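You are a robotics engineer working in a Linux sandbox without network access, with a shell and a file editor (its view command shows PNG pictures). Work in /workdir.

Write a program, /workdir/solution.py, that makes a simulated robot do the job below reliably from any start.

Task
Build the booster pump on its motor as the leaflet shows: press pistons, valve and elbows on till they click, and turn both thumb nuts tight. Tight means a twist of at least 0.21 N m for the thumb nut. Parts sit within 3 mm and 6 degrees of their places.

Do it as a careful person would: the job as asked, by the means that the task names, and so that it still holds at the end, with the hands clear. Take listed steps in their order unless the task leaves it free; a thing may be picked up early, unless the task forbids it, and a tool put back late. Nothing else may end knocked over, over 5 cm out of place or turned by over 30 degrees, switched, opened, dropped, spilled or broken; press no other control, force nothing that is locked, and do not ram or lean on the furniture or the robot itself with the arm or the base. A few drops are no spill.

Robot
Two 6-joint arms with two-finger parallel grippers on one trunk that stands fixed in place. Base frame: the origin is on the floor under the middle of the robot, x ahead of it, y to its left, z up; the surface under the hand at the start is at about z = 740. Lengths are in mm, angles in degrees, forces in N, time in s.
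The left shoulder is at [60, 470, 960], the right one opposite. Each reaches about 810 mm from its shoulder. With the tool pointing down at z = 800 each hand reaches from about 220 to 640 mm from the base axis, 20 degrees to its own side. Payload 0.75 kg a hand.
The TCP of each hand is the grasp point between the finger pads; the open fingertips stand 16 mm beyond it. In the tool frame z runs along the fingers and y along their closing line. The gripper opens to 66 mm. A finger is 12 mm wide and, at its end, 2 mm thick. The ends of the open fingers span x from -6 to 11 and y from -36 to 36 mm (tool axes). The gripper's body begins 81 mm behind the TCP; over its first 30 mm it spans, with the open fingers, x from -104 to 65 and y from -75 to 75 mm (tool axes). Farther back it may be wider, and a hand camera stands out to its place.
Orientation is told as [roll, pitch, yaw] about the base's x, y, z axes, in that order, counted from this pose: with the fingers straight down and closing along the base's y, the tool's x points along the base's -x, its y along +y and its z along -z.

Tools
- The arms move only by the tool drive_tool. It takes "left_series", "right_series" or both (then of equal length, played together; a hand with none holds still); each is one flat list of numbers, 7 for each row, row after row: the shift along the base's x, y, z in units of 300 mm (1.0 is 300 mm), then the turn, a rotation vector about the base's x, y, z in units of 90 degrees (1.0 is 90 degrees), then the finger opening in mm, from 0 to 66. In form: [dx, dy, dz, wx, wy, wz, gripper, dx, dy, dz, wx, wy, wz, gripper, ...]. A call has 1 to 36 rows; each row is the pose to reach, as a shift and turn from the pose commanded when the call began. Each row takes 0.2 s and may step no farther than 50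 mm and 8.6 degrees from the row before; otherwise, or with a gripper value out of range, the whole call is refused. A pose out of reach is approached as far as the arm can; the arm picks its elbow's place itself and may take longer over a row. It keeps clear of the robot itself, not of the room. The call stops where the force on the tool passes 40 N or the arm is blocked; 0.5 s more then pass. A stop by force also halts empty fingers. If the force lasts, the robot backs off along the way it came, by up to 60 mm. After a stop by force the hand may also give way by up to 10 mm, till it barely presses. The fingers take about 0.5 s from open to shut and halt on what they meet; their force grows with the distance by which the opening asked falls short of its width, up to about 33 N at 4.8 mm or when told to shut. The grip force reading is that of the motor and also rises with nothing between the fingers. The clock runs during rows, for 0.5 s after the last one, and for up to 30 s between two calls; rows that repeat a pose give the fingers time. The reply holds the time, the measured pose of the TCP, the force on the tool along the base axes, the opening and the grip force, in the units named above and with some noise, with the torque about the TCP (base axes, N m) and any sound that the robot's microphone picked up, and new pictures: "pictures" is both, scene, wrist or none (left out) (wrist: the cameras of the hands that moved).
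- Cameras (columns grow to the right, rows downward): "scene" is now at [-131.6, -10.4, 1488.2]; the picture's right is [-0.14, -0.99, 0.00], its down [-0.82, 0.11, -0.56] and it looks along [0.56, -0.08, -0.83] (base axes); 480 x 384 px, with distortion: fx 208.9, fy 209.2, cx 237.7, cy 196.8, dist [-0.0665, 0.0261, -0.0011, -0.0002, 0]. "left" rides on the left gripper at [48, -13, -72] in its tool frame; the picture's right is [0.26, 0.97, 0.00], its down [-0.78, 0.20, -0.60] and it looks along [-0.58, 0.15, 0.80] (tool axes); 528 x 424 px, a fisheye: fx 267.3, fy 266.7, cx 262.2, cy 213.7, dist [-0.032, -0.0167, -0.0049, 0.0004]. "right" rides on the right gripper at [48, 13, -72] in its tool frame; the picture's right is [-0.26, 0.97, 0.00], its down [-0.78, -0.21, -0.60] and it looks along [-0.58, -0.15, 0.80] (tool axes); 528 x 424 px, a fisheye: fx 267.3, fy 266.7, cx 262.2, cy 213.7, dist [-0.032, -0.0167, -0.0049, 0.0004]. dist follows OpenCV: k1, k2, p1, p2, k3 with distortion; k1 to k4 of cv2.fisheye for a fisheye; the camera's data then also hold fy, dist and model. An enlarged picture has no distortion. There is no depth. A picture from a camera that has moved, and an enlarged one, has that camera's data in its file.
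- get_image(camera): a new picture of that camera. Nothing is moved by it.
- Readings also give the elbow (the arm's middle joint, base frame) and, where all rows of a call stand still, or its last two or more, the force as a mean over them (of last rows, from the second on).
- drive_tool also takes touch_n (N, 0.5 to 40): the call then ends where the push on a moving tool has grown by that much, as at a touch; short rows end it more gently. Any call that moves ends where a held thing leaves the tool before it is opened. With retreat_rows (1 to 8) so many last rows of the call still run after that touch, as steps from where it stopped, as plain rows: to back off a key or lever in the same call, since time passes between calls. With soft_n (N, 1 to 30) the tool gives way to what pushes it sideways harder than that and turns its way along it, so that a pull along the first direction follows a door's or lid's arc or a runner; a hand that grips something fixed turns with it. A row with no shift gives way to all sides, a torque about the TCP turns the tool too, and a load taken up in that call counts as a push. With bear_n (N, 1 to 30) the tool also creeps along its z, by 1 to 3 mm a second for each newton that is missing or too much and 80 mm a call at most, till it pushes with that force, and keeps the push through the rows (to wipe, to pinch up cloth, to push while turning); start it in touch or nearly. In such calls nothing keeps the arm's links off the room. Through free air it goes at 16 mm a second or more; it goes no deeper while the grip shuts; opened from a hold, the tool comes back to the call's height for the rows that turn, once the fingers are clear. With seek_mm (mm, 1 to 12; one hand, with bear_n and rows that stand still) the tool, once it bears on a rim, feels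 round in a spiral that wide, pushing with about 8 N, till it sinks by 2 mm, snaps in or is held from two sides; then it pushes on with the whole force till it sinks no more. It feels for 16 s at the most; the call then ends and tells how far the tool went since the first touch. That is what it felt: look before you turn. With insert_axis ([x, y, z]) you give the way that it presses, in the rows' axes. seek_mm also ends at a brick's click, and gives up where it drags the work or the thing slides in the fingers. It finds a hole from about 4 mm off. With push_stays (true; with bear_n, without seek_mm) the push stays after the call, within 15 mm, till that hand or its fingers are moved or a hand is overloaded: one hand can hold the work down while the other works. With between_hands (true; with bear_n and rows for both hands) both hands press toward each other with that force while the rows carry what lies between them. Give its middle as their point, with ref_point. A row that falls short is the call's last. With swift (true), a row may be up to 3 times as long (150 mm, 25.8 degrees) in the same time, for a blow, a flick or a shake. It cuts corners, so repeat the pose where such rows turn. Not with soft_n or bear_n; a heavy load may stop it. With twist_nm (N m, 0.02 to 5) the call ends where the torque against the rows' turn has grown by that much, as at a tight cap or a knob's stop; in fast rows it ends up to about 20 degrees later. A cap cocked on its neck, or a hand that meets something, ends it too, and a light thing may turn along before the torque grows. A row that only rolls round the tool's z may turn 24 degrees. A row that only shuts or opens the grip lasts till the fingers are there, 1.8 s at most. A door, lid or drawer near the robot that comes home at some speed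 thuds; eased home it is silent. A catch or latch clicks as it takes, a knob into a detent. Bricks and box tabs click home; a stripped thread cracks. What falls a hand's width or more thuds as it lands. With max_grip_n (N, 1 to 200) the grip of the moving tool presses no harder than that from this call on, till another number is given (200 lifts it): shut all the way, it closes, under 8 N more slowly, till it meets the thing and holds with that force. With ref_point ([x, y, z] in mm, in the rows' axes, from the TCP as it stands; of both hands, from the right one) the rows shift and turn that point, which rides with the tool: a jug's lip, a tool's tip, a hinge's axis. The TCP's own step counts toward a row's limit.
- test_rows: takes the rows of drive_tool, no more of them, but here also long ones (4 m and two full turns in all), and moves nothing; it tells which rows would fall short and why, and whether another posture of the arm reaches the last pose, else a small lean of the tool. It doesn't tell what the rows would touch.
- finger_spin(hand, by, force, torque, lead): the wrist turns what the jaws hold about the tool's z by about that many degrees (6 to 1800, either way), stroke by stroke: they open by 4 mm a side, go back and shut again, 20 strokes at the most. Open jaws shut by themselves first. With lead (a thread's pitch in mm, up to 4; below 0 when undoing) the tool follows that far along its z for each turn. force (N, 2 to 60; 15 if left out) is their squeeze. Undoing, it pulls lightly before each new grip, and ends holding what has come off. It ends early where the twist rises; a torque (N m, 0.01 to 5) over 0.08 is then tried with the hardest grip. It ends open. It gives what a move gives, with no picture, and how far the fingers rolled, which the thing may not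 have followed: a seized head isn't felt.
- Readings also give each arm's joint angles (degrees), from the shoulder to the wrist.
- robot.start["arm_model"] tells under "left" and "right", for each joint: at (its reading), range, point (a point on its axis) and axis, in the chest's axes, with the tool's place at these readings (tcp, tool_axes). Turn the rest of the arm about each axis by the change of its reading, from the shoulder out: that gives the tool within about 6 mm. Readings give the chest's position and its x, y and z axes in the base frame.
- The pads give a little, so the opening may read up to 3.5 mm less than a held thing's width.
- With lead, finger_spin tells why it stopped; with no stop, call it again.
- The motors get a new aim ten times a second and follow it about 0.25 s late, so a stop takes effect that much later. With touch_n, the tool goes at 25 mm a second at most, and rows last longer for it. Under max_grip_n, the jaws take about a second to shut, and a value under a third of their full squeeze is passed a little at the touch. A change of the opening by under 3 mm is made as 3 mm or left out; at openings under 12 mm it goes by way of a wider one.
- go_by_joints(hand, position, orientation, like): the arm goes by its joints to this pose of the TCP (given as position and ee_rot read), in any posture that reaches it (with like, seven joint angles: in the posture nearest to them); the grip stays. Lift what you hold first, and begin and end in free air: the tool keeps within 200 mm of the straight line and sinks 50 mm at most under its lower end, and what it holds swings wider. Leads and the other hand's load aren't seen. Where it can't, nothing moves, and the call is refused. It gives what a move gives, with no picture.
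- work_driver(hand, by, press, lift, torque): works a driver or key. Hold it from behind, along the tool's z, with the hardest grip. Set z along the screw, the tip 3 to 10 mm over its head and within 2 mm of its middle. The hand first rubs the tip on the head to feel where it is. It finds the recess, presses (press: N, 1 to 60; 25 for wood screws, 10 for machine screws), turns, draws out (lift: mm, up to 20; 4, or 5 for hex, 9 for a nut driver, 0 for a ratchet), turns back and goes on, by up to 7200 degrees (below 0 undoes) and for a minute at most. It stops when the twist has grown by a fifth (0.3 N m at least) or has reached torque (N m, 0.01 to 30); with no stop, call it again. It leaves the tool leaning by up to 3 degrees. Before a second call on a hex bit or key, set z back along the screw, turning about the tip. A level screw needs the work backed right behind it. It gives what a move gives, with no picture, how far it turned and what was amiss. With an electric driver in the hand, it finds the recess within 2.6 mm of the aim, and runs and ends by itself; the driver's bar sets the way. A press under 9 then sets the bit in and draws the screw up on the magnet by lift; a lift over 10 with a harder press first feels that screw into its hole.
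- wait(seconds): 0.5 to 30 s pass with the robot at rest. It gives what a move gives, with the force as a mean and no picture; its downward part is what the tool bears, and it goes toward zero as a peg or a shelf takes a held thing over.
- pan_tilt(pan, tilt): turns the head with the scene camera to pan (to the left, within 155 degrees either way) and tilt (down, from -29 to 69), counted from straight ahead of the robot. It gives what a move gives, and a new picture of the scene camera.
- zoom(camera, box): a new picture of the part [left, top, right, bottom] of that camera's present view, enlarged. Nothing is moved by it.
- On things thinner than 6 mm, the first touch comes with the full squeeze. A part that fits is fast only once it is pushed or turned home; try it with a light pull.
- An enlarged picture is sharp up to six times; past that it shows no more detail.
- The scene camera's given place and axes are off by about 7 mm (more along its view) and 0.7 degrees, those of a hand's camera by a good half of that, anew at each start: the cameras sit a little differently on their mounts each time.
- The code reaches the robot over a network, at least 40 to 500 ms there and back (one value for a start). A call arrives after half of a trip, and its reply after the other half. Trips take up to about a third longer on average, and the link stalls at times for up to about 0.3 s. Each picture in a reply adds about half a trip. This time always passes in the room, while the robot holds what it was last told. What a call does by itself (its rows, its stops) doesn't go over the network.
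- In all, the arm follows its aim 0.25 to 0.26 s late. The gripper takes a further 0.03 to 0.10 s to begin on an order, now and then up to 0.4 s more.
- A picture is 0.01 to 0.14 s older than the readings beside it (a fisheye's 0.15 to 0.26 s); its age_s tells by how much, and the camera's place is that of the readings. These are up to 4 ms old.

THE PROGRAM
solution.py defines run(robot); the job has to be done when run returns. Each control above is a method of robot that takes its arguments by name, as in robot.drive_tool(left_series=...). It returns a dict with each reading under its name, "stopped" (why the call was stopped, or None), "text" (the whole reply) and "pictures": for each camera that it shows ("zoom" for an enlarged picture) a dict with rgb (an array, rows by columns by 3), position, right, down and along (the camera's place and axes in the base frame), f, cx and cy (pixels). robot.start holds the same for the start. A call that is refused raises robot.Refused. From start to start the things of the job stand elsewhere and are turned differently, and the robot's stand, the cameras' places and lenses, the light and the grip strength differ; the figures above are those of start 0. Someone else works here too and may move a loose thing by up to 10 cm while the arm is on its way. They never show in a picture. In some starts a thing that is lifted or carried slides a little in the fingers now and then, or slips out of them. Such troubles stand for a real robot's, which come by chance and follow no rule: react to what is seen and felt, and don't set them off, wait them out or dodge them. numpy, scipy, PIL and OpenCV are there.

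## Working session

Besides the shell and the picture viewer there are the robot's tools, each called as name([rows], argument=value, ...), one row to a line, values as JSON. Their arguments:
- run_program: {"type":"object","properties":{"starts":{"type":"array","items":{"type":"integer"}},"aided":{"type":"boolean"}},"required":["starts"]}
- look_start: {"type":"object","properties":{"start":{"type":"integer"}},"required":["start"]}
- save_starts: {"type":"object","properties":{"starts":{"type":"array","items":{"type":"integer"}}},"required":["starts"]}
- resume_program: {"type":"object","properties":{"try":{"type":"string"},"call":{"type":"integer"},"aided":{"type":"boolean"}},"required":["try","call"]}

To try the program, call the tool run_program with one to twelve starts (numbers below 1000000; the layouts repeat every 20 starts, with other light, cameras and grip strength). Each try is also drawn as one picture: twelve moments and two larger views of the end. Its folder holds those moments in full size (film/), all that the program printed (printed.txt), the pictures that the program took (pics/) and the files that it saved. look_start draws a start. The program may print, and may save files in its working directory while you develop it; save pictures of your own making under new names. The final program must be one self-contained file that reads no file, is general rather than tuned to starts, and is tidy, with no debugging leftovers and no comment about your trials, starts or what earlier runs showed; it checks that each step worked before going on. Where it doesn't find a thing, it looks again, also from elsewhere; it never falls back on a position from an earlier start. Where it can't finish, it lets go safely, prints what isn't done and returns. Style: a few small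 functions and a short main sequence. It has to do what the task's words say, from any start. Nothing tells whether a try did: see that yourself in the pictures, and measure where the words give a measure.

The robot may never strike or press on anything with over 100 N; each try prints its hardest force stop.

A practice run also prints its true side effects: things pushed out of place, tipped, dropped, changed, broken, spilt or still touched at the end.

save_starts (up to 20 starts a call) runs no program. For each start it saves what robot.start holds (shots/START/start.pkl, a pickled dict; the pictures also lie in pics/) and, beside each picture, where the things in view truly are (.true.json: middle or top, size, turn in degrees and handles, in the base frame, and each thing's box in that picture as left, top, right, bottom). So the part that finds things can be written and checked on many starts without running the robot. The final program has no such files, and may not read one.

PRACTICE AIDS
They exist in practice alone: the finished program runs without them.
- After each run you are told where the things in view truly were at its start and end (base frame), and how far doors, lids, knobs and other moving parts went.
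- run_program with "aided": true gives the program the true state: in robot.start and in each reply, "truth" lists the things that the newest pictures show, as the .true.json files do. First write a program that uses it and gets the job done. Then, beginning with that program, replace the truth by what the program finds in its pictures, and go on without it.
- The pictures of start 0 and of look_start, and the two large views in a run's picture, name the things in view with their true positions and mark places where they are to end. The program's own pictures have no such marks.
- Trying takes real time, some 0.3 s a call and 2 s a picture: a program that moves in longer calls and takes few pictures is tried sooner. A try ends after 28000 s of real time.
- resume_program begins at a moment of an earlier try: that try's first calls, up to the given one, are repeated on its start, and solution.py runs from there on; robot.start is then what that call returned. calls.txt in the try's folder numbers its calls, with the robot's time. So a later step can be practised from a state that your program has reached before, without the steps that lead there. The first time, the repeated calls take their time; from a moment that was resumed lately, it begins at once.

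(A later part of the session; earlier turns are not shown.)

```bash
cd /workdir; cat src/i_skills.py
```

```text
# ---------------------------------------------------------------- picking and putting down

def lowest_corner(T):
    """How high the lower corner of the fingertips is with them at T."""
    return moved(T, FINGER[:2])[:, 2].min()


def pick(rig, part, grip):
    kind, arm, fingers, camera, T = part.kind, grip.arm, grip.arm.fingers, grip.arm.camera, grip.T
    depth = moved(part.T, kind.skin)[:, 2].max() - lowest_corner(part.T @ T)
    travel(rig, arm, fingers, raised(part.T @ T, 50 + depth / 2), min(ajar(grip.width) + 5, 66))
    if not rig.look(camera, part, spread((1, 1, 0), (0, 0, 4)), spread((4, 4, 1), (0, 0, 6))):
        rig.lose(part, "is not where it was")
    if kind.period < 90:
        T = at(yaw=yaw_of(inv(part.T) @ fingers.T @ inv(T))) @ T
    arm.go(fingers, raised(part.T @ T, depth + 12))
    tips = moved(fingers.T, corners_of((0, 0, -6), (6, arm.opening / 2 + 3, 6)))
    picture = camera.picture(np.vstack([rig.around(camera, part), tips]))
    if not rig.locate(picture, camera, part):
        rig.lose(part, "is not where it was")
    rig.locate(picture, camera, fingers)
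    arm.settle(fingers, raised(part.T @ T, depth + 6), 2, 3)
    rig.missed.append(part.T @ T)
    close_on(arm, part, part.T @ T, grip.width)
    rig.missed.pop()
    part.ride_on(fingers)
    part.loosen(spread(.8, 1.5))
    arm.held, arm.width, arm.as_picked, part.strayed = part, grip.width, part.local, True
    arm.go(part, at(z=45) @ part.T)


def close_on(arm, part, T, width):
    """Goes down to a grip and shuts the fingers. For a flat part they touch down first, and shut gently lest it squeeze out."""
    fingers, flat = arm.fingers, lies_flat(part)
    arm.go(fingers, raised(T, 1 + 4 * flat))
    arm.settle(fingers, raised(T, 3 * flat), 1)
    rest = arm.rest()
    if flat:
        slide(arm, fingers, T, -1.5, rest)
        arm.bear(rest, 6)
    arm.grip(0, 11 if flat else 200)
    if flat:
        arm.relax(rest)
    if not max(.3 * width if part.kind.soft else width - 4.5, 2.5) < fingers.opening < width + 2.5:
        raise Trouble(f"the {part.kind.name} is not between the fingers")


def slide(arm, frame, goal, end, rest):
    """Lowers a frame that rides on the hand to the height end over its goal, or till it meets something."""
    height = (frame.T - goal)[2, 3]
    while (frame.T - goal)[2, 3] > end + .5 and height > end - 6 and arm.load(rest) < 6:
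        height -= np.clip(((frame.T - goal)[2, 3] - end) / 2, 3, 10)
        if not arm.follow(arm.line_to(frame, at(z=height) @ goal), free=False):
            return


def lowest(part, attitude=np.eye(4)):
    """How far above its support a held part has to be let go for the fingertips to stay clear."""
    return max(0, 1 - lowest_corner(attitude @ inv(part.local)))


def let_go(arm, opening):
    arm.grip(opening)
    arm.held = None
    arm.go(arm.fingers, at(z=30) @ arm.fingers.T)


def check_hold(rig, arm, part):
    """Sees how a part sits in the fingers, where it may have slid; tells whether that is known."""
    if arm.fingers.opening < 2.5:
        arm.lose_hold()
    return arm.squashes(part) or rig.look(arm.camera, part, spread(1, 2), spread(4, 9))


def easiest_place(rig, arm, part, places):
    """Where to set a held part down, upright if it can be. One that dangles is set down as it was picked up."""
    points = obstacles(rig, part)
    for part.local in (part.local, arm.as_picked):
        turns = [best_turn(arm, part.kind, place, inv(part.local), 30, ajar(arm.width), points) for place in places]
        total, T = least(((total + tilt_of(T), T) for total, T in turns), (np.inf, None))
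        if total < np.inf:
            return T
    raise Trouble(f"there is no place to put the {part.kind.name} down")


def put_down(rig, arm, part, places):
    """Sets a held part on the mat at one of some places."""
    check_hold(rig, arm, part)
    T = easiest_place(rig, arm, part, places)
    travel(rig, arm, part, at(z=30) @ T)
    arm.settle(part, at(z=18) @ T, 2)
    rest, end = arm.rest(), lowest(part, at(z=-TABLE_Z) @ T)
    slide(arm, part, T, end - 1, rest)
    arm.relax(rest)
    if (part.T - T)[2, 3] > end + 10:
        rig.clutter = np.vstack([rig.clutter, T[:2, 3]])
        raise Trouble(f"the {part.kind.name} does not reach the mat")
    part.put(None, at(*(part.T - T)[:2, 3]) @ T, spread((2, 2, .7), (.2, .2, 3)))
    let_go(arm, min(ajar(arm.width) + 5, 66))


def fetch(rig, part, goal, entry):
    """Gets a part into a hand that can bring it to its goal, if need be by way of the mat; gives that arm."""
    for arm in rig.arms:
        if arm.held is part:
            return arm
    for _ in range(5):
        grip, place = plan_route(rig, part, goal, entry)
        arm, away = grip.arm, (part.T - rig.motor.T)[:2, 3]
        crossing = place is not None or norm(away) < 200 or (arm is rig.left) == (away[1] < 0)
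        (park if crossing else watch)(rig, rig.other(arm))
        pick(rig, part, grip)
        if place is None:
            return arm
        put_down(rig, arm, part, [place])
    raise Trouble(f"no hand can bring the {part.kind.name} to the pump")


# ---------------------------------------------------------------- fitting parts

def measure(rig, arm, part, support, goal):
    """Looks with both hands at a part and at its place; gives the cameras that saw the part, with their pictures."""
    points = np.vstack([moved(part.T, part.kind.skin), moved(goal, part.kind.skin)])
    points = corners_of((points.min(0) + points.max(0)) / 2, np.ptp(points, axis=0) / 2)
    pictures = [(each.camera, each.camera.picture(points, 15)) for each in (arm, rig.other(arm))]
    things = [part] * (not arm.squashes(part)) + [support] + [rig.motor] * (support is not rig.motor)
    return [(camera, picture) for camera, picture in pictures if [rig.locate(picture, camera, thing) for thing in things][0]]


def slid(shift):
    """The doubt about a thing that may have slid on the table."""
    return spread((shift, shift, 0), (0, 0, min(shift, 2 + .4 * shift)))


def check_motor(rig, arm):
    """Looks where the motor is, if need be from more than one side. Only a good fit shows that it has stayed put."""
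    for turn, shift, enough in ((0, .15, .68), (0, 5, .57), (0, 15, .5), (-25, 15, .5), (-25, 35, .5), (25, 15, .5)):
        watch(rig, arm, turn)
        if rig.look(arm.camera, rig.motor, slid(shift), enough=enough):
            return
    raise Trouble("the motor is not where it was")


def enter(arm, part, goal, entry, depth):
    """Lowers a held part lightly, centred over its goal, to a depth under entry; gives the last readings in free air."""
    blocked, before, rest = 0, 0, arm.rest()
    for _ in range(16):
        *aside, height = (part.T - goal)[:3, 3]
        if entry + 1.5 < height < before - 1:
            rest = arm.rest()
        blocked, before = blocked + (arm.load(rest) > 4.5), height
        if height < entry - depth or blocked > 2:
            break
        sink = max(height - entry - 2, 2.5 if norm(aside) < .7 or height < entry else .3)
        arm.nudge(part, at(z=height - min(sink, .7 * (6 - arm.load(rest)))) @ goal, .5)
    return rest


def is_guided(rig, arm, part, support, goal, entry):
    """Whether a held part has got onto what guides it. A plate may have met one stud and tipped in the fingers."""
    if (part.T - goal)[2, 3] > entry - 2.5:
        return False
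    if part.kind.is_plate:
        part.loosen(spread(.5, 3))
        measure(rig, arm, part, support, part.T)
    return moved(inv(goal) @ part.T, [[x * part.kind.is_plate, 0, 0] for x in STUDS])[:, 2].max() < entry - 2


def bring_over(rig, arm, part, support, seat, entry):
    """Carries a held part over its seat; gives that of the seat's like poses which suits the arm best."""
    check_hold(rig, arm, part)
    total, T = best_turn(arm, part.kind, support.T @ seat, inv(part.local), entry + 10, ajar(arm.width), obstacles(rig, part))
    if total == np.inf:
        raise Trouble(f"the {part.kind.name} sits too far askew in the fingers")
    turned = inv(support.T) @ T
    travel(rig, arm, part, at(z=max(entry + 26, floor(rig, T[:3, 3]) - T[2, 3])) @ T)
    check_motor(rig, rig.other(arm))
    arm.go(part, at(z=entry + 26) @ support.T @ turned)
    return turned


def line_up(rig, arm, part, support, seat, entry):
    """Brings a held part close over the studs or the peg that will guide it, looking on the way."""
    part.loosen(spread(.8, 1.8))
    for height in (15, 7):
        over = at(z=entry + height) @ support.T @ seat
        arm.go(part, over)
        arm.settle(part, over, 2.5)
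        if not (measure(rig, arm, part, support, at(z=-height - part.kind.height) @ over) or check_hold(rig, arm, part)):
            raise Trouble(f"the {part.kind.name} is not to be seen in the fingers")


def press(arm, rest, most, done):
    """Presses straight down, harder and harder, till done."""
    for load in (*range(6, most, 4), most, most):
        if done():
            break
        arm.bear(rest, load)


def back_off(rig, arm, part):
    """Lifts a plate that has not gone on. If it has tipped in the fingers meanwhile, it has to be gripped anew."""
    arm.go(part, at(z=30) @ part.T)
    if not rig.look(arm.camera, part, spread(2, 5), spread(4, 9), enough=.6) or tilt_of(part.T) > 6:
        raise Trouble(f"the {part.kind.name} has tipped in the fingers")


def put_on(rig, arm, part, support, seat, entry):
    """Seats a held part and lets it go; tells whether it was felt to go home.

    A small part may be a tight fit from the first millimetre on. A rubber plate catches on the studs where a hand holds it
    against them, so it is left to slide down by itself.
    """
    kind, turned = part.kind, bring_over(rig, arm, part, support, seat, entry)

    def gap():
        return (part.T - support.T @ turned)[2, 3] - lowest(part)

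    for aside in [(0, 0)] * 2 + list(1.2 * compass(90)):
        line_up(rig, arm, part, support, turned, entry)
        rest = enter(arm, part, at(*aside) @ support.T @ turned, entry, 5.5 if kind.is_plate else 2.5)
        press(arm, rest, 30, lambda: kind.is_plate or abs(gap() - entry) > 2.5)
        guided = is_guided(rig, arm, part, support, support.T @ turned, entry)
        if guided and not (kind.is_plate and kind.soft):
            slide(arm, part, support.T @ turned, lowest(part), rest)
            press(arm, rest, 14 if kind.is_plate else 30, lambda: rig.clicked if kind.clicks else gap() < 1)
        arm.relax(rest)
        if guided and (kind.is_plate or gap() < 6):
            felt = rig.clicked if kind.clicks else gap() < 2
            part.put(support, seat, spread(1, 1))
            let_go(arm, ajar(arm.width))
            return felt
        rig.motor.loosen(slid(1))
        if kind.is_plate:
            back_off(rig, arm, part)
    raise Trouble(f"the {kind.name} does not go on")


def height_over_seat(rig, arm, part, support, seat, about):
    """Looks how far a part on the pump lies above its seat, given a guess; None if it is not seen there.

    All plates have the same outline, so their colour must be right too, in each view that shows it.
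    """
    tilt = 1 + about // 4
    part.put(support, seat @ at(z=about), spread((.8, .8, max(2.5, .6 * about)), (tilt, tilt, 3 if part.kind.period > 90 else 8)))
    seen = measure(rig, arm, part, support, part.T)
    height = (part.local - seat)[2, 3]
    if part.kind.is_plate:
        paints = [picture.painted(part.kind.paint, part.seen_from(camera)[0], rig.hiders(camera, part)) for camera, picture in seen]
        return height if height > -.8 and min(filter(None, paints), default=0) > .2 else None
    return height if seen and height > -3 else None


def push_home(rig, part):
    """Presses on a part that sits too high with the shut fingertips; gives the arm that did it."""
    top, points = moved(part.T, [0, 25 * part.kind.is_plate, part.kind.height]), obstacles(rig, part)
    poses = [(arm, lean, at(*top, arm.linkage.heading(top) + turn) @ grip_pose(lean, 0))
             for arm, lean, turn in itertools.product(rig.arms, LEANS, range(-60, 61, 20))]
    _, arm, T = least((cost(arm, T, 20, 0, points) + (lean / 15) ** 2, arm, T) for arm, lean, T in poses)
    watch(rig, rig.other(arm))
    travel(rig, arm, arm.fingers, at(z=25) @ T, 0)
    arm.settle(arm.fingers, at(z=14) @ T, 2)
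    arm.settle(arm.fingers, at(z=6) @ T, .8)
    rest = arm.rest()
    slide(arm, arm.fingers, T, -2, rest)
    press(arm, rest, 34, lambda: rig.clicked)
    arm.relax(rest)
    arm.go(arm.fingers, at(z=30) @ arm.fingers.T)
    arm.grip(66)
    return arm


def check_seat(rig, arm, part, support, seat, entry, felt):
    """Makes sure that a part is on its seat, and presses it home if it is not."""
    for pushes in range(4):
        for about in (1, 1) if felt else (1, 1, entry / 2):
            height = height_over_seat(rig, arm, part, support, seat, about)
            if height is not None:
                break
            watch(rig, arm)
        if height is None and not felt:
            rig.lose(part, "is not on the pump")
        if height is None or (rig.clicked or pushes and height < 1 if part.kind.clicks else height < 2.3):
            part.expect(support, seat @ at(yaw=yaw_of(inv(seat) @ part.local)), spread((.6, .6, .15), (.1, .1, 99)))
            return
        arm = push_home(rig, part)
    raise Trouble(f"the {part.kind.name} does not go home")


def mount(rig, part, support, seat, entry):
    """Fits a part, going on from wherever it is. One that got lost over its seat is first looked for there."""
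    if part.parent is support or part in rig.lost and norm((part.T - support.T @ seat)[:2, 3]) < 25:
        check_motor(rig, rig.left)
        watch(rig, rig.right)
        if part in rig.lost and any(height_over_seat(rig, rig.right, part, support, seat, about) is not None for about in (1, entry / 2)):
            rig.regain(part)
        if part in rig.parts:
            return check_seat(rig, rig.right, part, support, seat, entry, False)
        part.ride_on(None)
    if part in rig.lost:
        recover(rig, part, (support.T @ seat)[2, 3])
    arm, rig.clicked = fetch(rig, part, support.T @ seat, entry), False
    check_seat(rig, arm, part, support, seat, entry, put_on(rig, arm, part, support, seat, entry))
```

```bash
cd /workdir; cat src/g_rig.py src/c_kinematics.py
```

```text
# ---------------------------------------------------------------- seeing

KIT = [MOTOR, BEARING, WOBBLE, HOUSING, DIAPHRAGM, *[PISTON] * 4, VALVE_PLATE, VALVE, GASKET, HEAD, *[NUT, ELBOW] * 2]
BENCH = (470, -50), (250, 510)
FALLEN_DOUBT = spread(6, 8)


class Rig:
    """The robot, with all that it believes of itself and the parts."""

    def __init__(self, robot):
        self.robot, self.belief = robot, Belief()
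        self.left, self.right = self.arms = Arm(self, "left"), Arm(self, "right")
        self.neck = Frame(self.belief, None, camera_pose(robot.start["pictures"]["scene"]), spread(0, 0))
        self.scene = Camera(self, "scene", self.neck, np.eye(4), spread((6, 6, 12), .6))
        self.parts, self.lost = [], [Part(self.belief, kind) for kind in KIT]
        self.motor = self.lost[0]
        self.overview, self.clutter, self.label, self.clicked = None, None, 0, False
        self.doubted, self.missed = [], []

    def call(self, tool, **arguments):
        try:
            reply = getattr(self.robot, tool)(**arguments)
        except self.robot.Refused as refusal:
            raise Trouble(f"{tool} was refused: {refusal}")
        if "left_position" in reply:
            for arm in self.arms:
                arm.take(reply)
        self.clicked |= any(sound in str(reply.get("heard")) for sound in ("snap", "click"))
        return reply

    def other(self, arm):
        return self.left if arm is self.right else self.right

    def lose(self, part, how):
        """Gives up what is known of a part's place, and ends the attempt."""
        if part in self.parts:
            part.ride_on(None)
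            self.parts.remove(part)
            self.lost.append(part)
            self.doubted.append(part.T[:3, 3])
            part.lost_over_pump = part.T[2, 3] > FLANGE_Z - 5 and norm((part.T - self.motor.T)[:2, 3]) < 125
        raise Trouble(f"the {part.kind.name} {how}")

    def regain(self, part):
        self.lost.remove(part)
        self.parts.append(part)

    def mounted(self):
        return [part for part in self.parts if isinstance(part.parent, Part)]

    def hiders(self, camera, thing, besides=()):
        """What may stand between a camera and a thing."""
        view, place = inv(camera.T), thing.T[:3, 3]
        return [(view @ other.T, other.solids, .8 if isinstance(other, Fingers) else -.25)
                for other in self.parts + [arm.fingers for arm in self.arms]
                if other not in (thing, *besides) and norm(other.T[:3, 3] - place) < (400 if isinstance(other, Fingers) else 130)]

    def locate(self, picture, camera, thing, enough=.5):
        """Fits a thing to a picture and takes that in, if it fits well enough."""
        (T, H), riders = thing.seen_from(camera), self.mounted() if thing is self.motor else []
        solids = thing.solids + [Screen(solid, inv(thing.T) @ part.T) for part in riders for solid in part.solids]
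        fit = picture.fit(solids, T, H @ self.belief.cov @ H.T + np.diag(spread(.1, .05) ** 2), self.hiders(camera, thing, riders))
        if fit.merit >= enough:
            self.belief.learn(H, fit.information, fit.pull)
        return fit.merit >= enough

    def around(self, camera, part):
        """Points round where a camera expects a part, the wider the more that is in doubt."""
        H = part.seen_from(camera)[1][:3]
        half = part.kind.radius + 2 + 2 * np.sqrt(np.trace(H @ self.belief.cov @ H.T))
        return moved(part.T, np.vstack([np.c_[compass(45) * half, np.full(8, z)] for z in (part.kind.bottom, part.kind.height)]))

    def look(self, camera, part, *doubts, enough=.5):
        """Looks at a part, allowing for one more doubt each time, till it fits."""
        for doubt in doubts:
            part.loosen(doubt)
            if self.locate(camera.picture(self.around(camera, part)), camera, part, enough):
                return True
        return False


def spot_parts(rig, picture, camera, rests, place, extent, doubt):
    """Searches a picture for pairs of a kind and an attitude; yields each new part's kind and its pose in the camera's frame."""
    view = inv(camera.T)
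    found = [(score * .8 ** sum(norm(moved(camera.T, fit.T[:3, 3]) - spot) < 15 for spot in rig.doubted), kind, fit.T)
             for kind, attitude in rests for score, fit in search(picture, camera.T, kind, attitude, place, extent, doubt)]
    taken = []
    for score, kind, T in sorted(found, key=lambda each: -each[0]):
        known = [moved(view @ part.T, part.kind.middle) for part in rig.parts if part.kind.is_plate == kind.is_plate]
        middle, known = moved(T, kind.middle), known + [point for other, point in taken if other is kind]
        if score > .3 and all(norm(np.cross(middle, point)) > min(kind.radius, 12) * norm(point) for point in known):
            taken.append((kind, middle))
            yield kind, T


def adopt(rig, picture, camera, part, T):
    """Takes in that a part lies where a picture shows it."""
    part.put(camera, T, spread(1.5, 2))
    part.loosen(spread(0, 0), .02 * (part.T - camera.T)[:3, 3])
    rig.locate(picture, camera, part)
    part.ride_on(None)


def views(rig):
    """Pictures of the bench from one place after another, each with its camera and the area to search."""
    for turned in (False, True):
        for arm in rig.arms:
            park(rig, arm)
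        if turned:
            rig.neck.local = camera_pose(rig.call("pan_tilt", pan=-4, tilt=50)["pictures"]["scene"])
        yield rig.scene.panorama(corners_of((*BENCH[0], TABLE_Z + 25), (*BENCH[1], 25))), rig.scene, *BENCH
    for (arm, side), y in itertools.product(((rig.right, -1), (rig.left, 1)), (290, 50)):
        place = np.add(rig.motor.T[:2, 3] if rig.motor in rig.parts else BENCH[0], (-20, side * y))
        view_from(rig, arm, (*place, TABLE_Z), 0, (5, 15, 25, 35), (380, 450, 520))
        yield arm.camera.panorama(corners_of((*place, TABLE_Z), (150, 150, 0))), arm.camera, place, (150, 150)


def find(rig):
    """Searches for the parts as they are laid out, till all are found or no view is left.

    The motor comes first, then the head, which has the diaphragm's outline and colour.
    """
    for picture, camera, place, extent in views(rig):
        for kinds in ({MOTOR}, {HEAD}, set(KIT) - {MOTOR, HEAD}):
            rests = [(kind, at(z=TABLE_Z + kind.stands)) for kind in kinds & {part.kind for part in rig.lost}]
            for kind, T in spot_parts(rig, picture, camera, rests, place, extent, spread(4, (1, 1, 5))):
                part = next((part for part in rig.lost if part.kind is kind), None)
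                if part:
                    rig.regain(part)
                    adopt(rig, picture, camera, part, T)
                    upright = at(*part.T[:2, 3], TABLE_Z + kind.stands, yaw_of(part.T))
                    part.expect(None, upright, spread((999, 999, .5), (.15, .15, 999)))
        if camera is rig.scene:
            rig.overview, picture.maps = picture, {}
            rig.label += label_side(picture, camera, rig.motor) if rig.motor in rig.parts else 0
        if not rig.lost:
            return
    if rig.motor in rig.lost:
        raise Trouble("the motor is not to be seen")


def fallen(kind, level):
    """The attitudes in which a part may lie at a level after a fall."""
    return [at(z=level) @ attitude for attitude in kind.attitudes]


def spot_fallen(rig, picture, camera, kind, place, extent):
    rests = [(kind, attitude) for attitude in fallen(kind, TABLE_Z + TRAY_DEPTH)]
    return [T for _, T in spot_parts(rig, picture, camera, rests, place, extent, FALLEN_DOUBT)]


def examine(rig, part, spot):
    """Has a close look from two sides at a place where a lost part may lie; tells whether it does."""
    arm, kind = min(rig.arms, key=lambda arm: norm(spot - arm.linkage.shoulder)), part.kind
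    stance = (10, 20, 30, 40), np.array([190, 240, 300]) + kind.radius
    view_from(rig, arm, spot, -30, *stance)
    picture = arm.camera.picture(corners_of(spot, np.add(max(kind.radius, kind.height), (12, 12, 0))), 0)
    for T in spot_fallen(rig, picture, arm.camera, kind, spot[:2], (10, 10)):
        adopt(rig, picture, arm.camera, part, T)
        view_from(rig, arm, spot, 30, *stance)
        return rig.look(arm.camera, part, spread(1, 2))
    return False


def spot_on_pump(rig, picture, camera, kind, level):
    """Yields where a picture may show a loose part on the pump, which is built up to a level, or on the tips of the studs."""
    perches = (np.eye(4), pitched(26), rolled(26), rolled(52), rolled(78)) if kind.is_plate else ()
    axis, known = rig.motor.T[:2, 3], [moved(part.T, kind.middle) for part in rig.parts if part.kind is kind]
    for attitude in fallen(kind, level) + [at(z=FLANGE_Z + STUD_TIP - 4) @ perch for perch in perches]:
        for score, fit in search(picture, camera.T, kind, attitude, axis, (15, 15), FALLEN_DOUBT):
            middle = moved(camera.T @ fit.T, kind.middle)
            is_new = all(norm(middle - other) > kind.radius for other in known)
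            if score > .15 and fit.share > .6 and is_new and norm(middle[:2] - axis) < 55 and middle[2] > level - 1:
                yield score, fit


def search_pump(rig, part, level):
    """Looks with both hands for a lost part on the pump; what one camera finds, the other has to confirm."""
    for arm in rig.arms:
        watch(rig, arm)
    sights = [(arm.camera.picture(moved(rig.motor.T, corners_of((0, 0, 50), (60, 60, 45)))), arm.camera) for arm in rig.arms]
    found, kind = [], part.kind
    for sight in sights:
        rig.locate(*sight, rig.motor)
    for (picture, camera), (second, other) in itertools.permutations(sights):
        for score, fit in spot_on_pump(rig, picture, camera, kind, level):
            check = second.fit(kind.solids, inv(other.T) @ camera.T @ fit.T, np.diag(spread(2.5, 3) ** 2))
            if check.merit > .6:
                evidence = score * check.merit * second.painted(kind.paint, check.T) * len(second.outline(kind.solids, check.T)[0])
                found.append((-evidence, picture, camera, fit.T, second, other))
    if found:
        _, picture, camera, T, second, other = least(found)
        adopt(rig, picture, camera, part, T)
        return rig.locate(second, other, part)
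    return False


def recover(rig, part, level):
    """Searches for a part that is not where it was, however it may lie now; level is that of its seat on the pump."""
    kind, part.strayed = part.kind, True
    if part.lost_over_pump and search_pump(rig, part, level):
        return rig.regain(part)
    for picture, camera, place, extent in views(rig):
        for spot in [moved(camera.T @ T, kind.middle) for T in spot_fallen(rig, picture, camera, kind, place, extent)][:3]:
            if examine(rig, part, spot):
                return rig.regain(part)
            rig.doubted.append(spot)
    raise Trouble(f"the {kind.name} is not to be seen")


def clutter(picture, camera, motor):
    """The points of the table that do not look like the mat on which the motor stands."""
    view, points = inv(camera.T), grid(motor.T[:2, 3], 280, 5)
    around_base = moved(motor.T, np.c_[compass(10) * (105, 85), np.full(36, MOTOR.bottom)])
    colours = picture.colours(np.c_[points, np.full(len(points), TABLE_Z)], view)
    ratios = np.log((np.maximum(colours, 0) + 8) / (np.median(picture.colours(around_base, view), 0) + 8))
    return points[(np.ptp(ratios, axis=1) > .16) | (abs(ratios.mean(1)) > .8)]


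def label_side(picture, camera, motor):
    """Evidence that the label is on the motor's -y side (above 0) or opposite (below 0)."""
    T, votes = motor.seen_from(camera)[0], 0
    eye = inv(T)[:2, 3]
    for side, angle in itertools.product((-1, 1), np.radians(np.arange(-36, 37, 6))):
        outward = side * np.array([np.sin(angle), -np.cos(angle)])
        points = np.array([[*outward * 33.8, z] for z in (-38, -44, -60, -66, -78, -84)])
        if outward @ eye > .5 * norm(eye) and picture.in_view(points, T, motor.solids, ()).all():
            light = picture.colours(points, T).mean(1) + 10
            votes += side * np.clip(np.log(np.median(light[:4]) / light[4:].mean()) - .45, -.45, .45)
    return votes


def see_fingers(rig, arm):
    """Learns how a hand's camera sits on its mount from the fingertips; both of them have to fit."""
    for opening in (66, 50, 34):
        arm.grip(opening)
        picture = arm.camera.picture(moved(arm.fingers.T, corners_of((0, 0, -14), (12, opening / 2 + 9, 18))), 20)
        if rig.locate(picture, arm.camera, arm.fingers, .66):
            return
    raise Trouble(f"the {arm.side} hand's camera does not show its fingers")


def calibrate(rig, arm):
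    """Learns the errors of an arm and its camera from views of the motor."""
    camera, motor, seen = arm.camera, rig.motor, 0
    for turn, leans in ((0, (20, 30, 40, 50)), (-35, (5, 15, 25, 40, 55)), (35, (25, 35, 45, 55)), (0, (45, 55)),
                        (20, (10, 25, 40, 55))):
        view_from(rig, arm, motor.T[:3, 3], turn, leans, (270, 320, 380, 450))
        picture = camera.picture(rig.around(camera, motor), 0)
        if rig.locate(picture, camera, motor):
            seen += 1
            rig.label += label_side(picture, camera, motor)
        if seen == 4:
            break
    if seen < 3:
        rig.label = 0
        rig.lose(motor, f"is not where the {arm.side} hand's camera expects it")
# ---------------------------------------------------------------- the arm's joints

UPPER_ARM, FOREARM, HAND = np.hypot(59.55, 300), 300, 200
CRANK = np.degrees(np.arctan2(59.55, 300))
LOWEST, HIGHEST = np.array([[-170, -60, 15, -150, 14, -168], [170, 66, 160, 150, 120, 168]])
TOOL_AXES = pitched(90)
DOWN = pitched(180)


def leaning(heading, lean):
    """The tool's axes when its fingers point down and, by lean, toward a heading."""
    return at(yaw=heading) @ pitched(-lean) @ DOWN


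class Linkage:
    """An arm's kinematics. The left arm's joints count mirrored."""

    def __init__(self, shoulder):
        self.shoulder = np.array(shoulder)
        self.sense = np.where([1, 0, 0, 1, 0, 1], -np.sign(shoulder[1]), 1)

    def forward(self, joints):
        waist, lift, elbow, roll, bend, spin = joints * self.sense
        return (at(*self.shoulder, waist) @ pitched(lift) @ at(59.55, 0, 300) @ pitched(elbow - 90) @ at(FOREARM)
                @ rolled(roll) @ pitched(bend) @ at(HAND) @ rolled(spin) @ TOOL_AXES)

    def inverse(self, T):
        wrist = T[:3, 3] - HAND * T[:3, 2] - self.shoulder
        reach = min(norm(wrist), UPPER_ARM + FOREARM - .01)
        waist = np.degrees(np.arctan2(wrist[1], wrist[0]))
        inner = np.arccos(np.clip((UPPER_ARM ** 2 + reach ** 2 - FOREARM ** 2) / (2 * UPPER_ARM * reach), -1, 1))
        outer = np.arccos(np.clip((reach ** 2 - UPPER_ARM ** 2 - FOREARM ** 2) / (2 * UPPER_ARM * FOREARM), -1, 1))
        lift = np.degrees(np.arctan2(norm(wrist[:2]), wrist[2]) - inner) - CRANK
        elbow = np.degrees(outer) + CRANK
        R = (at(yaw=waist) @ pitched(lift + elbow - 90)).T @ T @ TOOL_AXES.T
        hand = np.degrees([np.arctan2(R[1, 0], -R[2, 0]), np.arccos(np.clip(R[0, 0], -1, 1)), np.arctan2(R[0, 1], R[0, 2])])
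        return np.r_[waist, lift, elbow, hand] * self.sense

    def jacobian(self, joints):
        """How the tool moves, in its own axes, for a degree at each joint."""
        back = inv(self.forward(joints))
        return np.array([small(back @ self.forward(joints + step)) for step in np.eye(6) * 1e-3]).T * 1e3

    def steps(self, start, goal):
        """Joint positions from start to goal, near enough to each other for one row each."""
        change = untwist(inv(self.forward(start)) @ self.forward(goal))
        count = int(max(norm(change[:3]) / 36, norm(change[3:]) / 8.2, abs(goal - start).max() / 11)) + 1
        stations = np.linspace(start, goal, count + 1)
        return [goal] if count == 1 else [step for pair in zip(stations, stations[1:]) for step in self.steps(*pair)]

    def heading(self, point):
        return np.degrees(np.arctan2(point[1] - self.shoulder[1], point[0] - self.shoulder[0]))
```

```bash
cd /workdir; ls runs | tail -5; ls runs/045* | head -30; cat dev/lg.sh; cat dev/hooks.py; cat dev/build.py
```

```text
045_start168
045_start169
045_start171
045_start173
045_start174
runs/045_start160:
calls.txt
film
film.png
fit_0008.jpg
fit_0010.jpg
fit_0012.jpg
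fit_0014.jpg
fit_0016.jpg
fit_0018.jpg
fit_0020.jpg
fit_0023.jpg
fit_0025.jpg
fit_0027.jpg
fit_0029.jpg
fit_0033.jpg
fit_0035.jpg
fit_0040.jpg
fit_0044.jpg
fit_0047.jpg
fit_0048.jpg
fit_0050.jpg
fit_0051.jpg
fit_0070.jpg
fit_0071.jpg
fit_0074.jpg
fit_0076.jpg
fit_0084.jpg
fit_0087.jpg
fit_0090.jpg
#!/bin/bash
# lg.sh run from to : compact log
awk -v a=$2 -v b=$3 '{n=$1; gsub(/[\[\]]/,"",n); if ((n+0>=a && n+0<=b) || $1 !~ /^\[/) print}' /workdir/runs/$1*/log.txt | sed -E 's/ q \([^)]*\)//; s/ M \([^)]*\)//; s/ [0-9.]+s$//; s/\{.max_grip_n.: 200\}//; s/ sd \(.*//; s/ n[0-9]+ / /' | cut -c1-${4:-150}

# ================= dev hooks
import pickle, time, traceback, os, sys, io
np.set_printoptions(precision=2, suppress=True, linewidth=250)
CFG = dict(stop=99, resume=None, draw=True)
#CFG
_S = dict(calls=0, pic=None, n=0, clock=0, t0=time.time())
_log = open('log.txt', 'w', buffering=1)
_fits = open('fits.pkl', 'wb')
def LOG(*a): print(f"[{_S['calls']}]", *a, file=_log)
def F(v, p=1): return '(' + ' '.join(f'{x:.{p}f}' for x in np.ravel(v)) + ')'
class Rec:
    def __init__(s, robot): s.r = robot; s.start = robot.start; s.Refused = robot.Refused; s.f = open('replies.pkl', 'wb'); s.dump('start', {}, robot.start)
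    def dump(s, name, kw, o):
        o2 = dict(o); o2['pictures'] = {k: {**p, 'rgb': cv2.imencode('.png', np.asarray(p['rgb']), [cv2.IMWRITE_PNG_COMPRESSION, 1])[1]} for k, p in (o.get('pictures') or {}).items()}
        pickle.dump((name, kw, o2), s.f); s.f.flush()
    def __getattr__(s, name):
        def f(**kw):
            o = getattr(s.r, name)(**kw); _S['calls'] += 1; _S['clock'] = o.get('clock', _S['clock']); s.dump(name, kw, o)
            if o.get('truth'): _S['truth'] = o['truth']
            if o.get('stopped'): LOG('STOPPED', o['stopped'])
            for k in o:
                if any(w in k for w in ('sound', 'reach', 'heard', 'short', 'micro')): LOG('KEY', k, o[k])
            for l in o['text'].split('\n'):
                if any(w in l for w in ('click', 'thud', 'crack', 'slid', 'left the')): LOG('TEXT', l)
            return o
        return f
def wrap_(owner, name, before=None, after=None):
    g = owner if isinstance(owner, dict) else None
    if g is not None and name not in g: return
    if g is None and not hasattr(owner, name): return
    orig = g[name] if g is not None else getattr(owner, name)
    def f(*a, **k):
        b = before(*a, **k) if before else None
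        r = orig(*a, **k)
        if after: after(r, b, *a, **k)
        return r
    if g is not None: g[name] = f
    else: setattr(owner, name, f)
def nm(t): return t.kind.name if hasattr(t, 'kind') else type(t).__name__
def _flush():
    if _S['pic'] is not None and CFG['draw']: cv2.imwrite(f"fit_{_S['picn']:04d}.jpg", _S['im'][..., ::-1], [cv2.IMWRITE_JPEG_QUALITY, 88])
def _overlay(pic, solids, T, others):
    if pic is not _S['pic']: _S['pic'] = pic; _S['picn'] = getattr(pic, 'number', _S['calls']); _S['im'] = pic.image.clip(0, 255).astype(np.uint8)
    P, t = pic.outline(solids, T, others)
    if len(P):
        uv, n = pic.project(P, t, T); close = max(1, .2 * pic.f / T[2, 3]); d, g = pic.nearest_edges(uv, n, 2 * close)
        for u, ok in zip(uv, (g > 0) & (abs(d) < close)): cv2.circle(_S['im'], tuple((u * 16).astype(int).tolist()), 16, (0, 255, 0) if ok else (255, 0, 0), -1, cv2.LINE_AA, 4)
    _flush(); return len(P)
wrap_(Picture, '__init__', after=lambda r, b, s, *a, **k: setattr(s, 'number', _S['calls']))
wrap_(Picture, 'fit', after=lambda r, b, s, solids, T, cov, others=(): _S.update(fit=(r, solids, T, cov, others)))
def _loc(r, b, rig, pic, cam, thing, *a, **k):
    if 'fit' not in _S: return
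    fit, solids, T, cov, others = _S.pop('fit'); n = _overlay(pic, solids, fit.T, others)
    if r and hasattr(thing, 'kind'): _P(_fits).dump((pic.number, thing.kind, fit.T, fit.share, others)); _fits.flush()
    d = untwist(inv(T) @ fit.T); d[:3] = thing.T[:3, :3] @ d[:3]
    LOG(f"  fit p{pic.number} {cam.name:5} {nm(thing):13} {'ok ' if r else 'BAD'} sh {fit.share:.2f} me {fit.merit:.2f} n {n} d", F(d), 'sd', F(np.sqrt(np.diag(cov))), f'{time.time() - b:.1f}s')
wrap_(Rig, 'locate', before=lambda *a, **k: time.time(), after=_loc)
def _line(r, b, arm, frame, T, *a, **k): _S['aim'] = (frame, T)
wrap_(Arm, 'nudge', before=lambda arm, frame, T, *a: _line(0, 0, arm, frame, T)); wrap_(Arm, 'line_to', after=_line); wrap_(Arm, 'swing_to', after=_line)
def _send(r, b, arm, aims, **k):
    s = ''
    if _S.get('aim'):
        fr, T = _S.pop('aim'); s = f"{nm(fr)} to {F(T[:3, 3])} err {F((fr.T - T)[:3, 3])} rot {F(untwist(fr.T @ inv(T))[3:])}"
    else: s = f"tips {F(arm.fingers.T[:3, 3])}"
    LOG(f"{arm.side[0].upper()} t{_S['clock']:.0f} n{len(aims)}", s, 'F', F(arm.force), 'M', arm.twist, f'g {arm.fingers.opening}', 'q', F(arm.joints.read, 0), k or '')
wrap_(Arm, 'send', after=_send)
G = globals()
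wrap_(G, 'plan_route', before=lambda *a: time.time(), after=lambda r, b, rig, part, *a, **k: LOG('plan', r[0].arm.side, nm(part), f'w{r[0].width} lean {180 - tilt_of(r[0].T):.0f} heading {yaw_of(r[0].T @ DOWN):.0f} world lean {180 - tilt_of(part.T @ r[0].T):.0f}', '' if r[1] is None else f'via {F(r[1][:3, 3], 0)} tilt {tilt_of(r[1]):.0f}', f'{time.time() - b:.0f}s'))
wrap_(G, 'height_over_seat', after=lambda r, b, rig, arm, part, support, seat, about: LOG('SEAT', nm(part), about, r if r is None else F(untwist(inv(seat) @ part.local))))
wrap_(G, 'examine', after=lambda r, b, rig, part, spot, *a: LOG('EXAMINE', r, nm(part), F(spot, 0), F(part.T[:3, 3]), f'tilt {tilt_of(part.T):.0f}'))
wrap_(G, 'search', after=lambda r, b, pic, cam, kind, att, place, extent, doubt: doubt[3] > 2 and LOG('  search', f'p{pic.number}', kind.name, f'tilt {tilt_of(att):.0f}', *(f'{s:.2f}/{f.share:.2f}{F((cam @ f.T)[:3, 3], 0)}' for s, f in sorted(r, key=lambda e: -e[0])[:2])))
wrap_(G, 'search_pump', after=lambda r, b, rig, part, level: LOG('PUMP', r, nm(part), F(untwist(inv(rig.motor.T) @ part.T))))
wrap_(G, 'turn_lightly', after=lambda r, b, *a: r and LOG('DRAG'))
wrap_(G, 'is_guided', after=lambda r, b, rig, arm, part, support, goal, entry: LOG('GUIDED', r, nm(part), F(untwist(inv(goal) @ part.T) - [0, 0, entry, 0, 0, 0])))
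wrap_(G, 'put_on', after=lambda r, b, *a: LOG('felt', r))
wrap_(G, 'check_nut', after=lambda r, b, rig, arm, nut: LOG('nut', F(nut.local[:3, 3]), F(yaw_of(nut.local) % (360 / 14)), 'motor', F(untwist(rig.motor.T))))
wrap_(G, 'turn_firmly', after=lambda r, b, arm, nut, grip, headings: LOG('FIRM', r, arm.twist))
wrap_(G, 'adopt', after=lambda r, b, rig, pic, cam, part, T: LOG('found', cam.name, nm(part), F(part.T[:3, 3], 0), F(yaw_of(part.T), 0)))
wrap_(Picture, 'painted', after=lambda r, b, s, paint, T, others=(): others and LOG('paint', f'{r:.2f}'))
_print = print
def print(*a, **k):
    if 'file' not in k: _print(f"[{_S['calls']}] PRINT", *a, file=_log)
    _print(*a, **k)
wrap_(G, 'calibrate', after=lambda r, b, rig, arm: LOG('offsets', F(arm.joints.offsets, 2), 'label', rig.label, 'motor', F(untwist(rig.motor.T), 1)))
for _n in 'enter slide pick bring_over line_up let_go press measure put_down push_home tighten stand_back find recover back_off'.split():
    wrap_(G, _n, before=lambda *a, _n=_n, **k: LOG('--', _n) if _n != 'travel' else None)
class _P(pickle.Pickler):
    def persistent_id(s, o):
        if isinstance(o, Rec): return 'robot'
        if isinstance(o, Kind): return 'K' + o.name
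        if isinstance(o, type) and G.get(o.__name__) is o and o.__module__ == Rig.__module__: return 'C' + o.__name__
        if isinstance(o, list):
            for k in G.values():
                if isinstance(k, Kind) and k.solids is o: return 'S' + k.name
class _U(pickle.Unpickler):
    def persistent_load(s, i):
        if i == 'robot': return s.robot
        if i[0] == 'C': return G[i[1:]]
        k = next(k for k in G.values() if isinstance(k, Kind) and k.name == i[1:]); return k if i[0] == 'K' else k.solids
def checkpoint(rig, i):
    with open(f'state_{i}.pkl', 'wb') as f: _P(f).dump((rig, _S['calls']))
    LOG(f'==== checkpoint {i} real {time.time() - _S["t0"]:.0f}s')
    for p in rig.parts:
        if p.parent is not None or p is rig.motor: LOG('     ', nm(p), F(untwist(inv(rig.motor.T) @ p.T if p is not rig.motor else p.T)))
def run(robot):
    robot = Rec(robot)
    try:
        if CFG['resume']:
            u = _U(open(f"/workdir/runs/{CFG['resume'][0]}/state_{CFG['resume'][1]}.pkl", 'rb')); u.robot = robot; rig, _S['calls'] = u.load(); first = CFG['resume'][1]
        else:
            rig = Rig(robot); first = 0
            if not persist(rig, get_ready): return
        _S['rig'] = rig
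        if 'pre' in G: pre(rig)
        STEPS = leaflet(180 * (rig.label < 0))
        for i in range(min(first, len(STEPS)), len(STEPS) + 1):
            checkpoint(rig, i)
            if i >= min(CFG['stop'], len(STEPS)): break
            LOG('==== step', i, STEPS[i][0].name, f"t{_S['clock']:.0f}")
            if not do_step(rig, *STEPS[i]): print('FAILED at step', i, STEPS[i][0].name); break
        if 'extra' in G: extra(rig)
        stand_back(rig)
    except Exception as e:
        LOG(traceback.format_exc()); print('EXC', repr(e)[:300])
"""python3 dev/build.py final | dev [cfg python] [extra file]"""
import glob,sys
s=''.join(open(f).read().rstrip('\n')+'\n\n\n' for f in sorted(glob.glob('/workdir/src/*.py'))).rstrip('\n')+'\n'
if sys.argv[1]=='dev':
    s+=open('/workdir/dev/hooks.py').read().replace('#CFG','CFG.update(%s)'%(sys.argv[2] if len(sys.argv)>2 else ''))
    for f in sys.argv[3:]: s+=open(f).read()
compile(s,'solution.py','exec');open('/workdir/solution.py','w').write(s)
```

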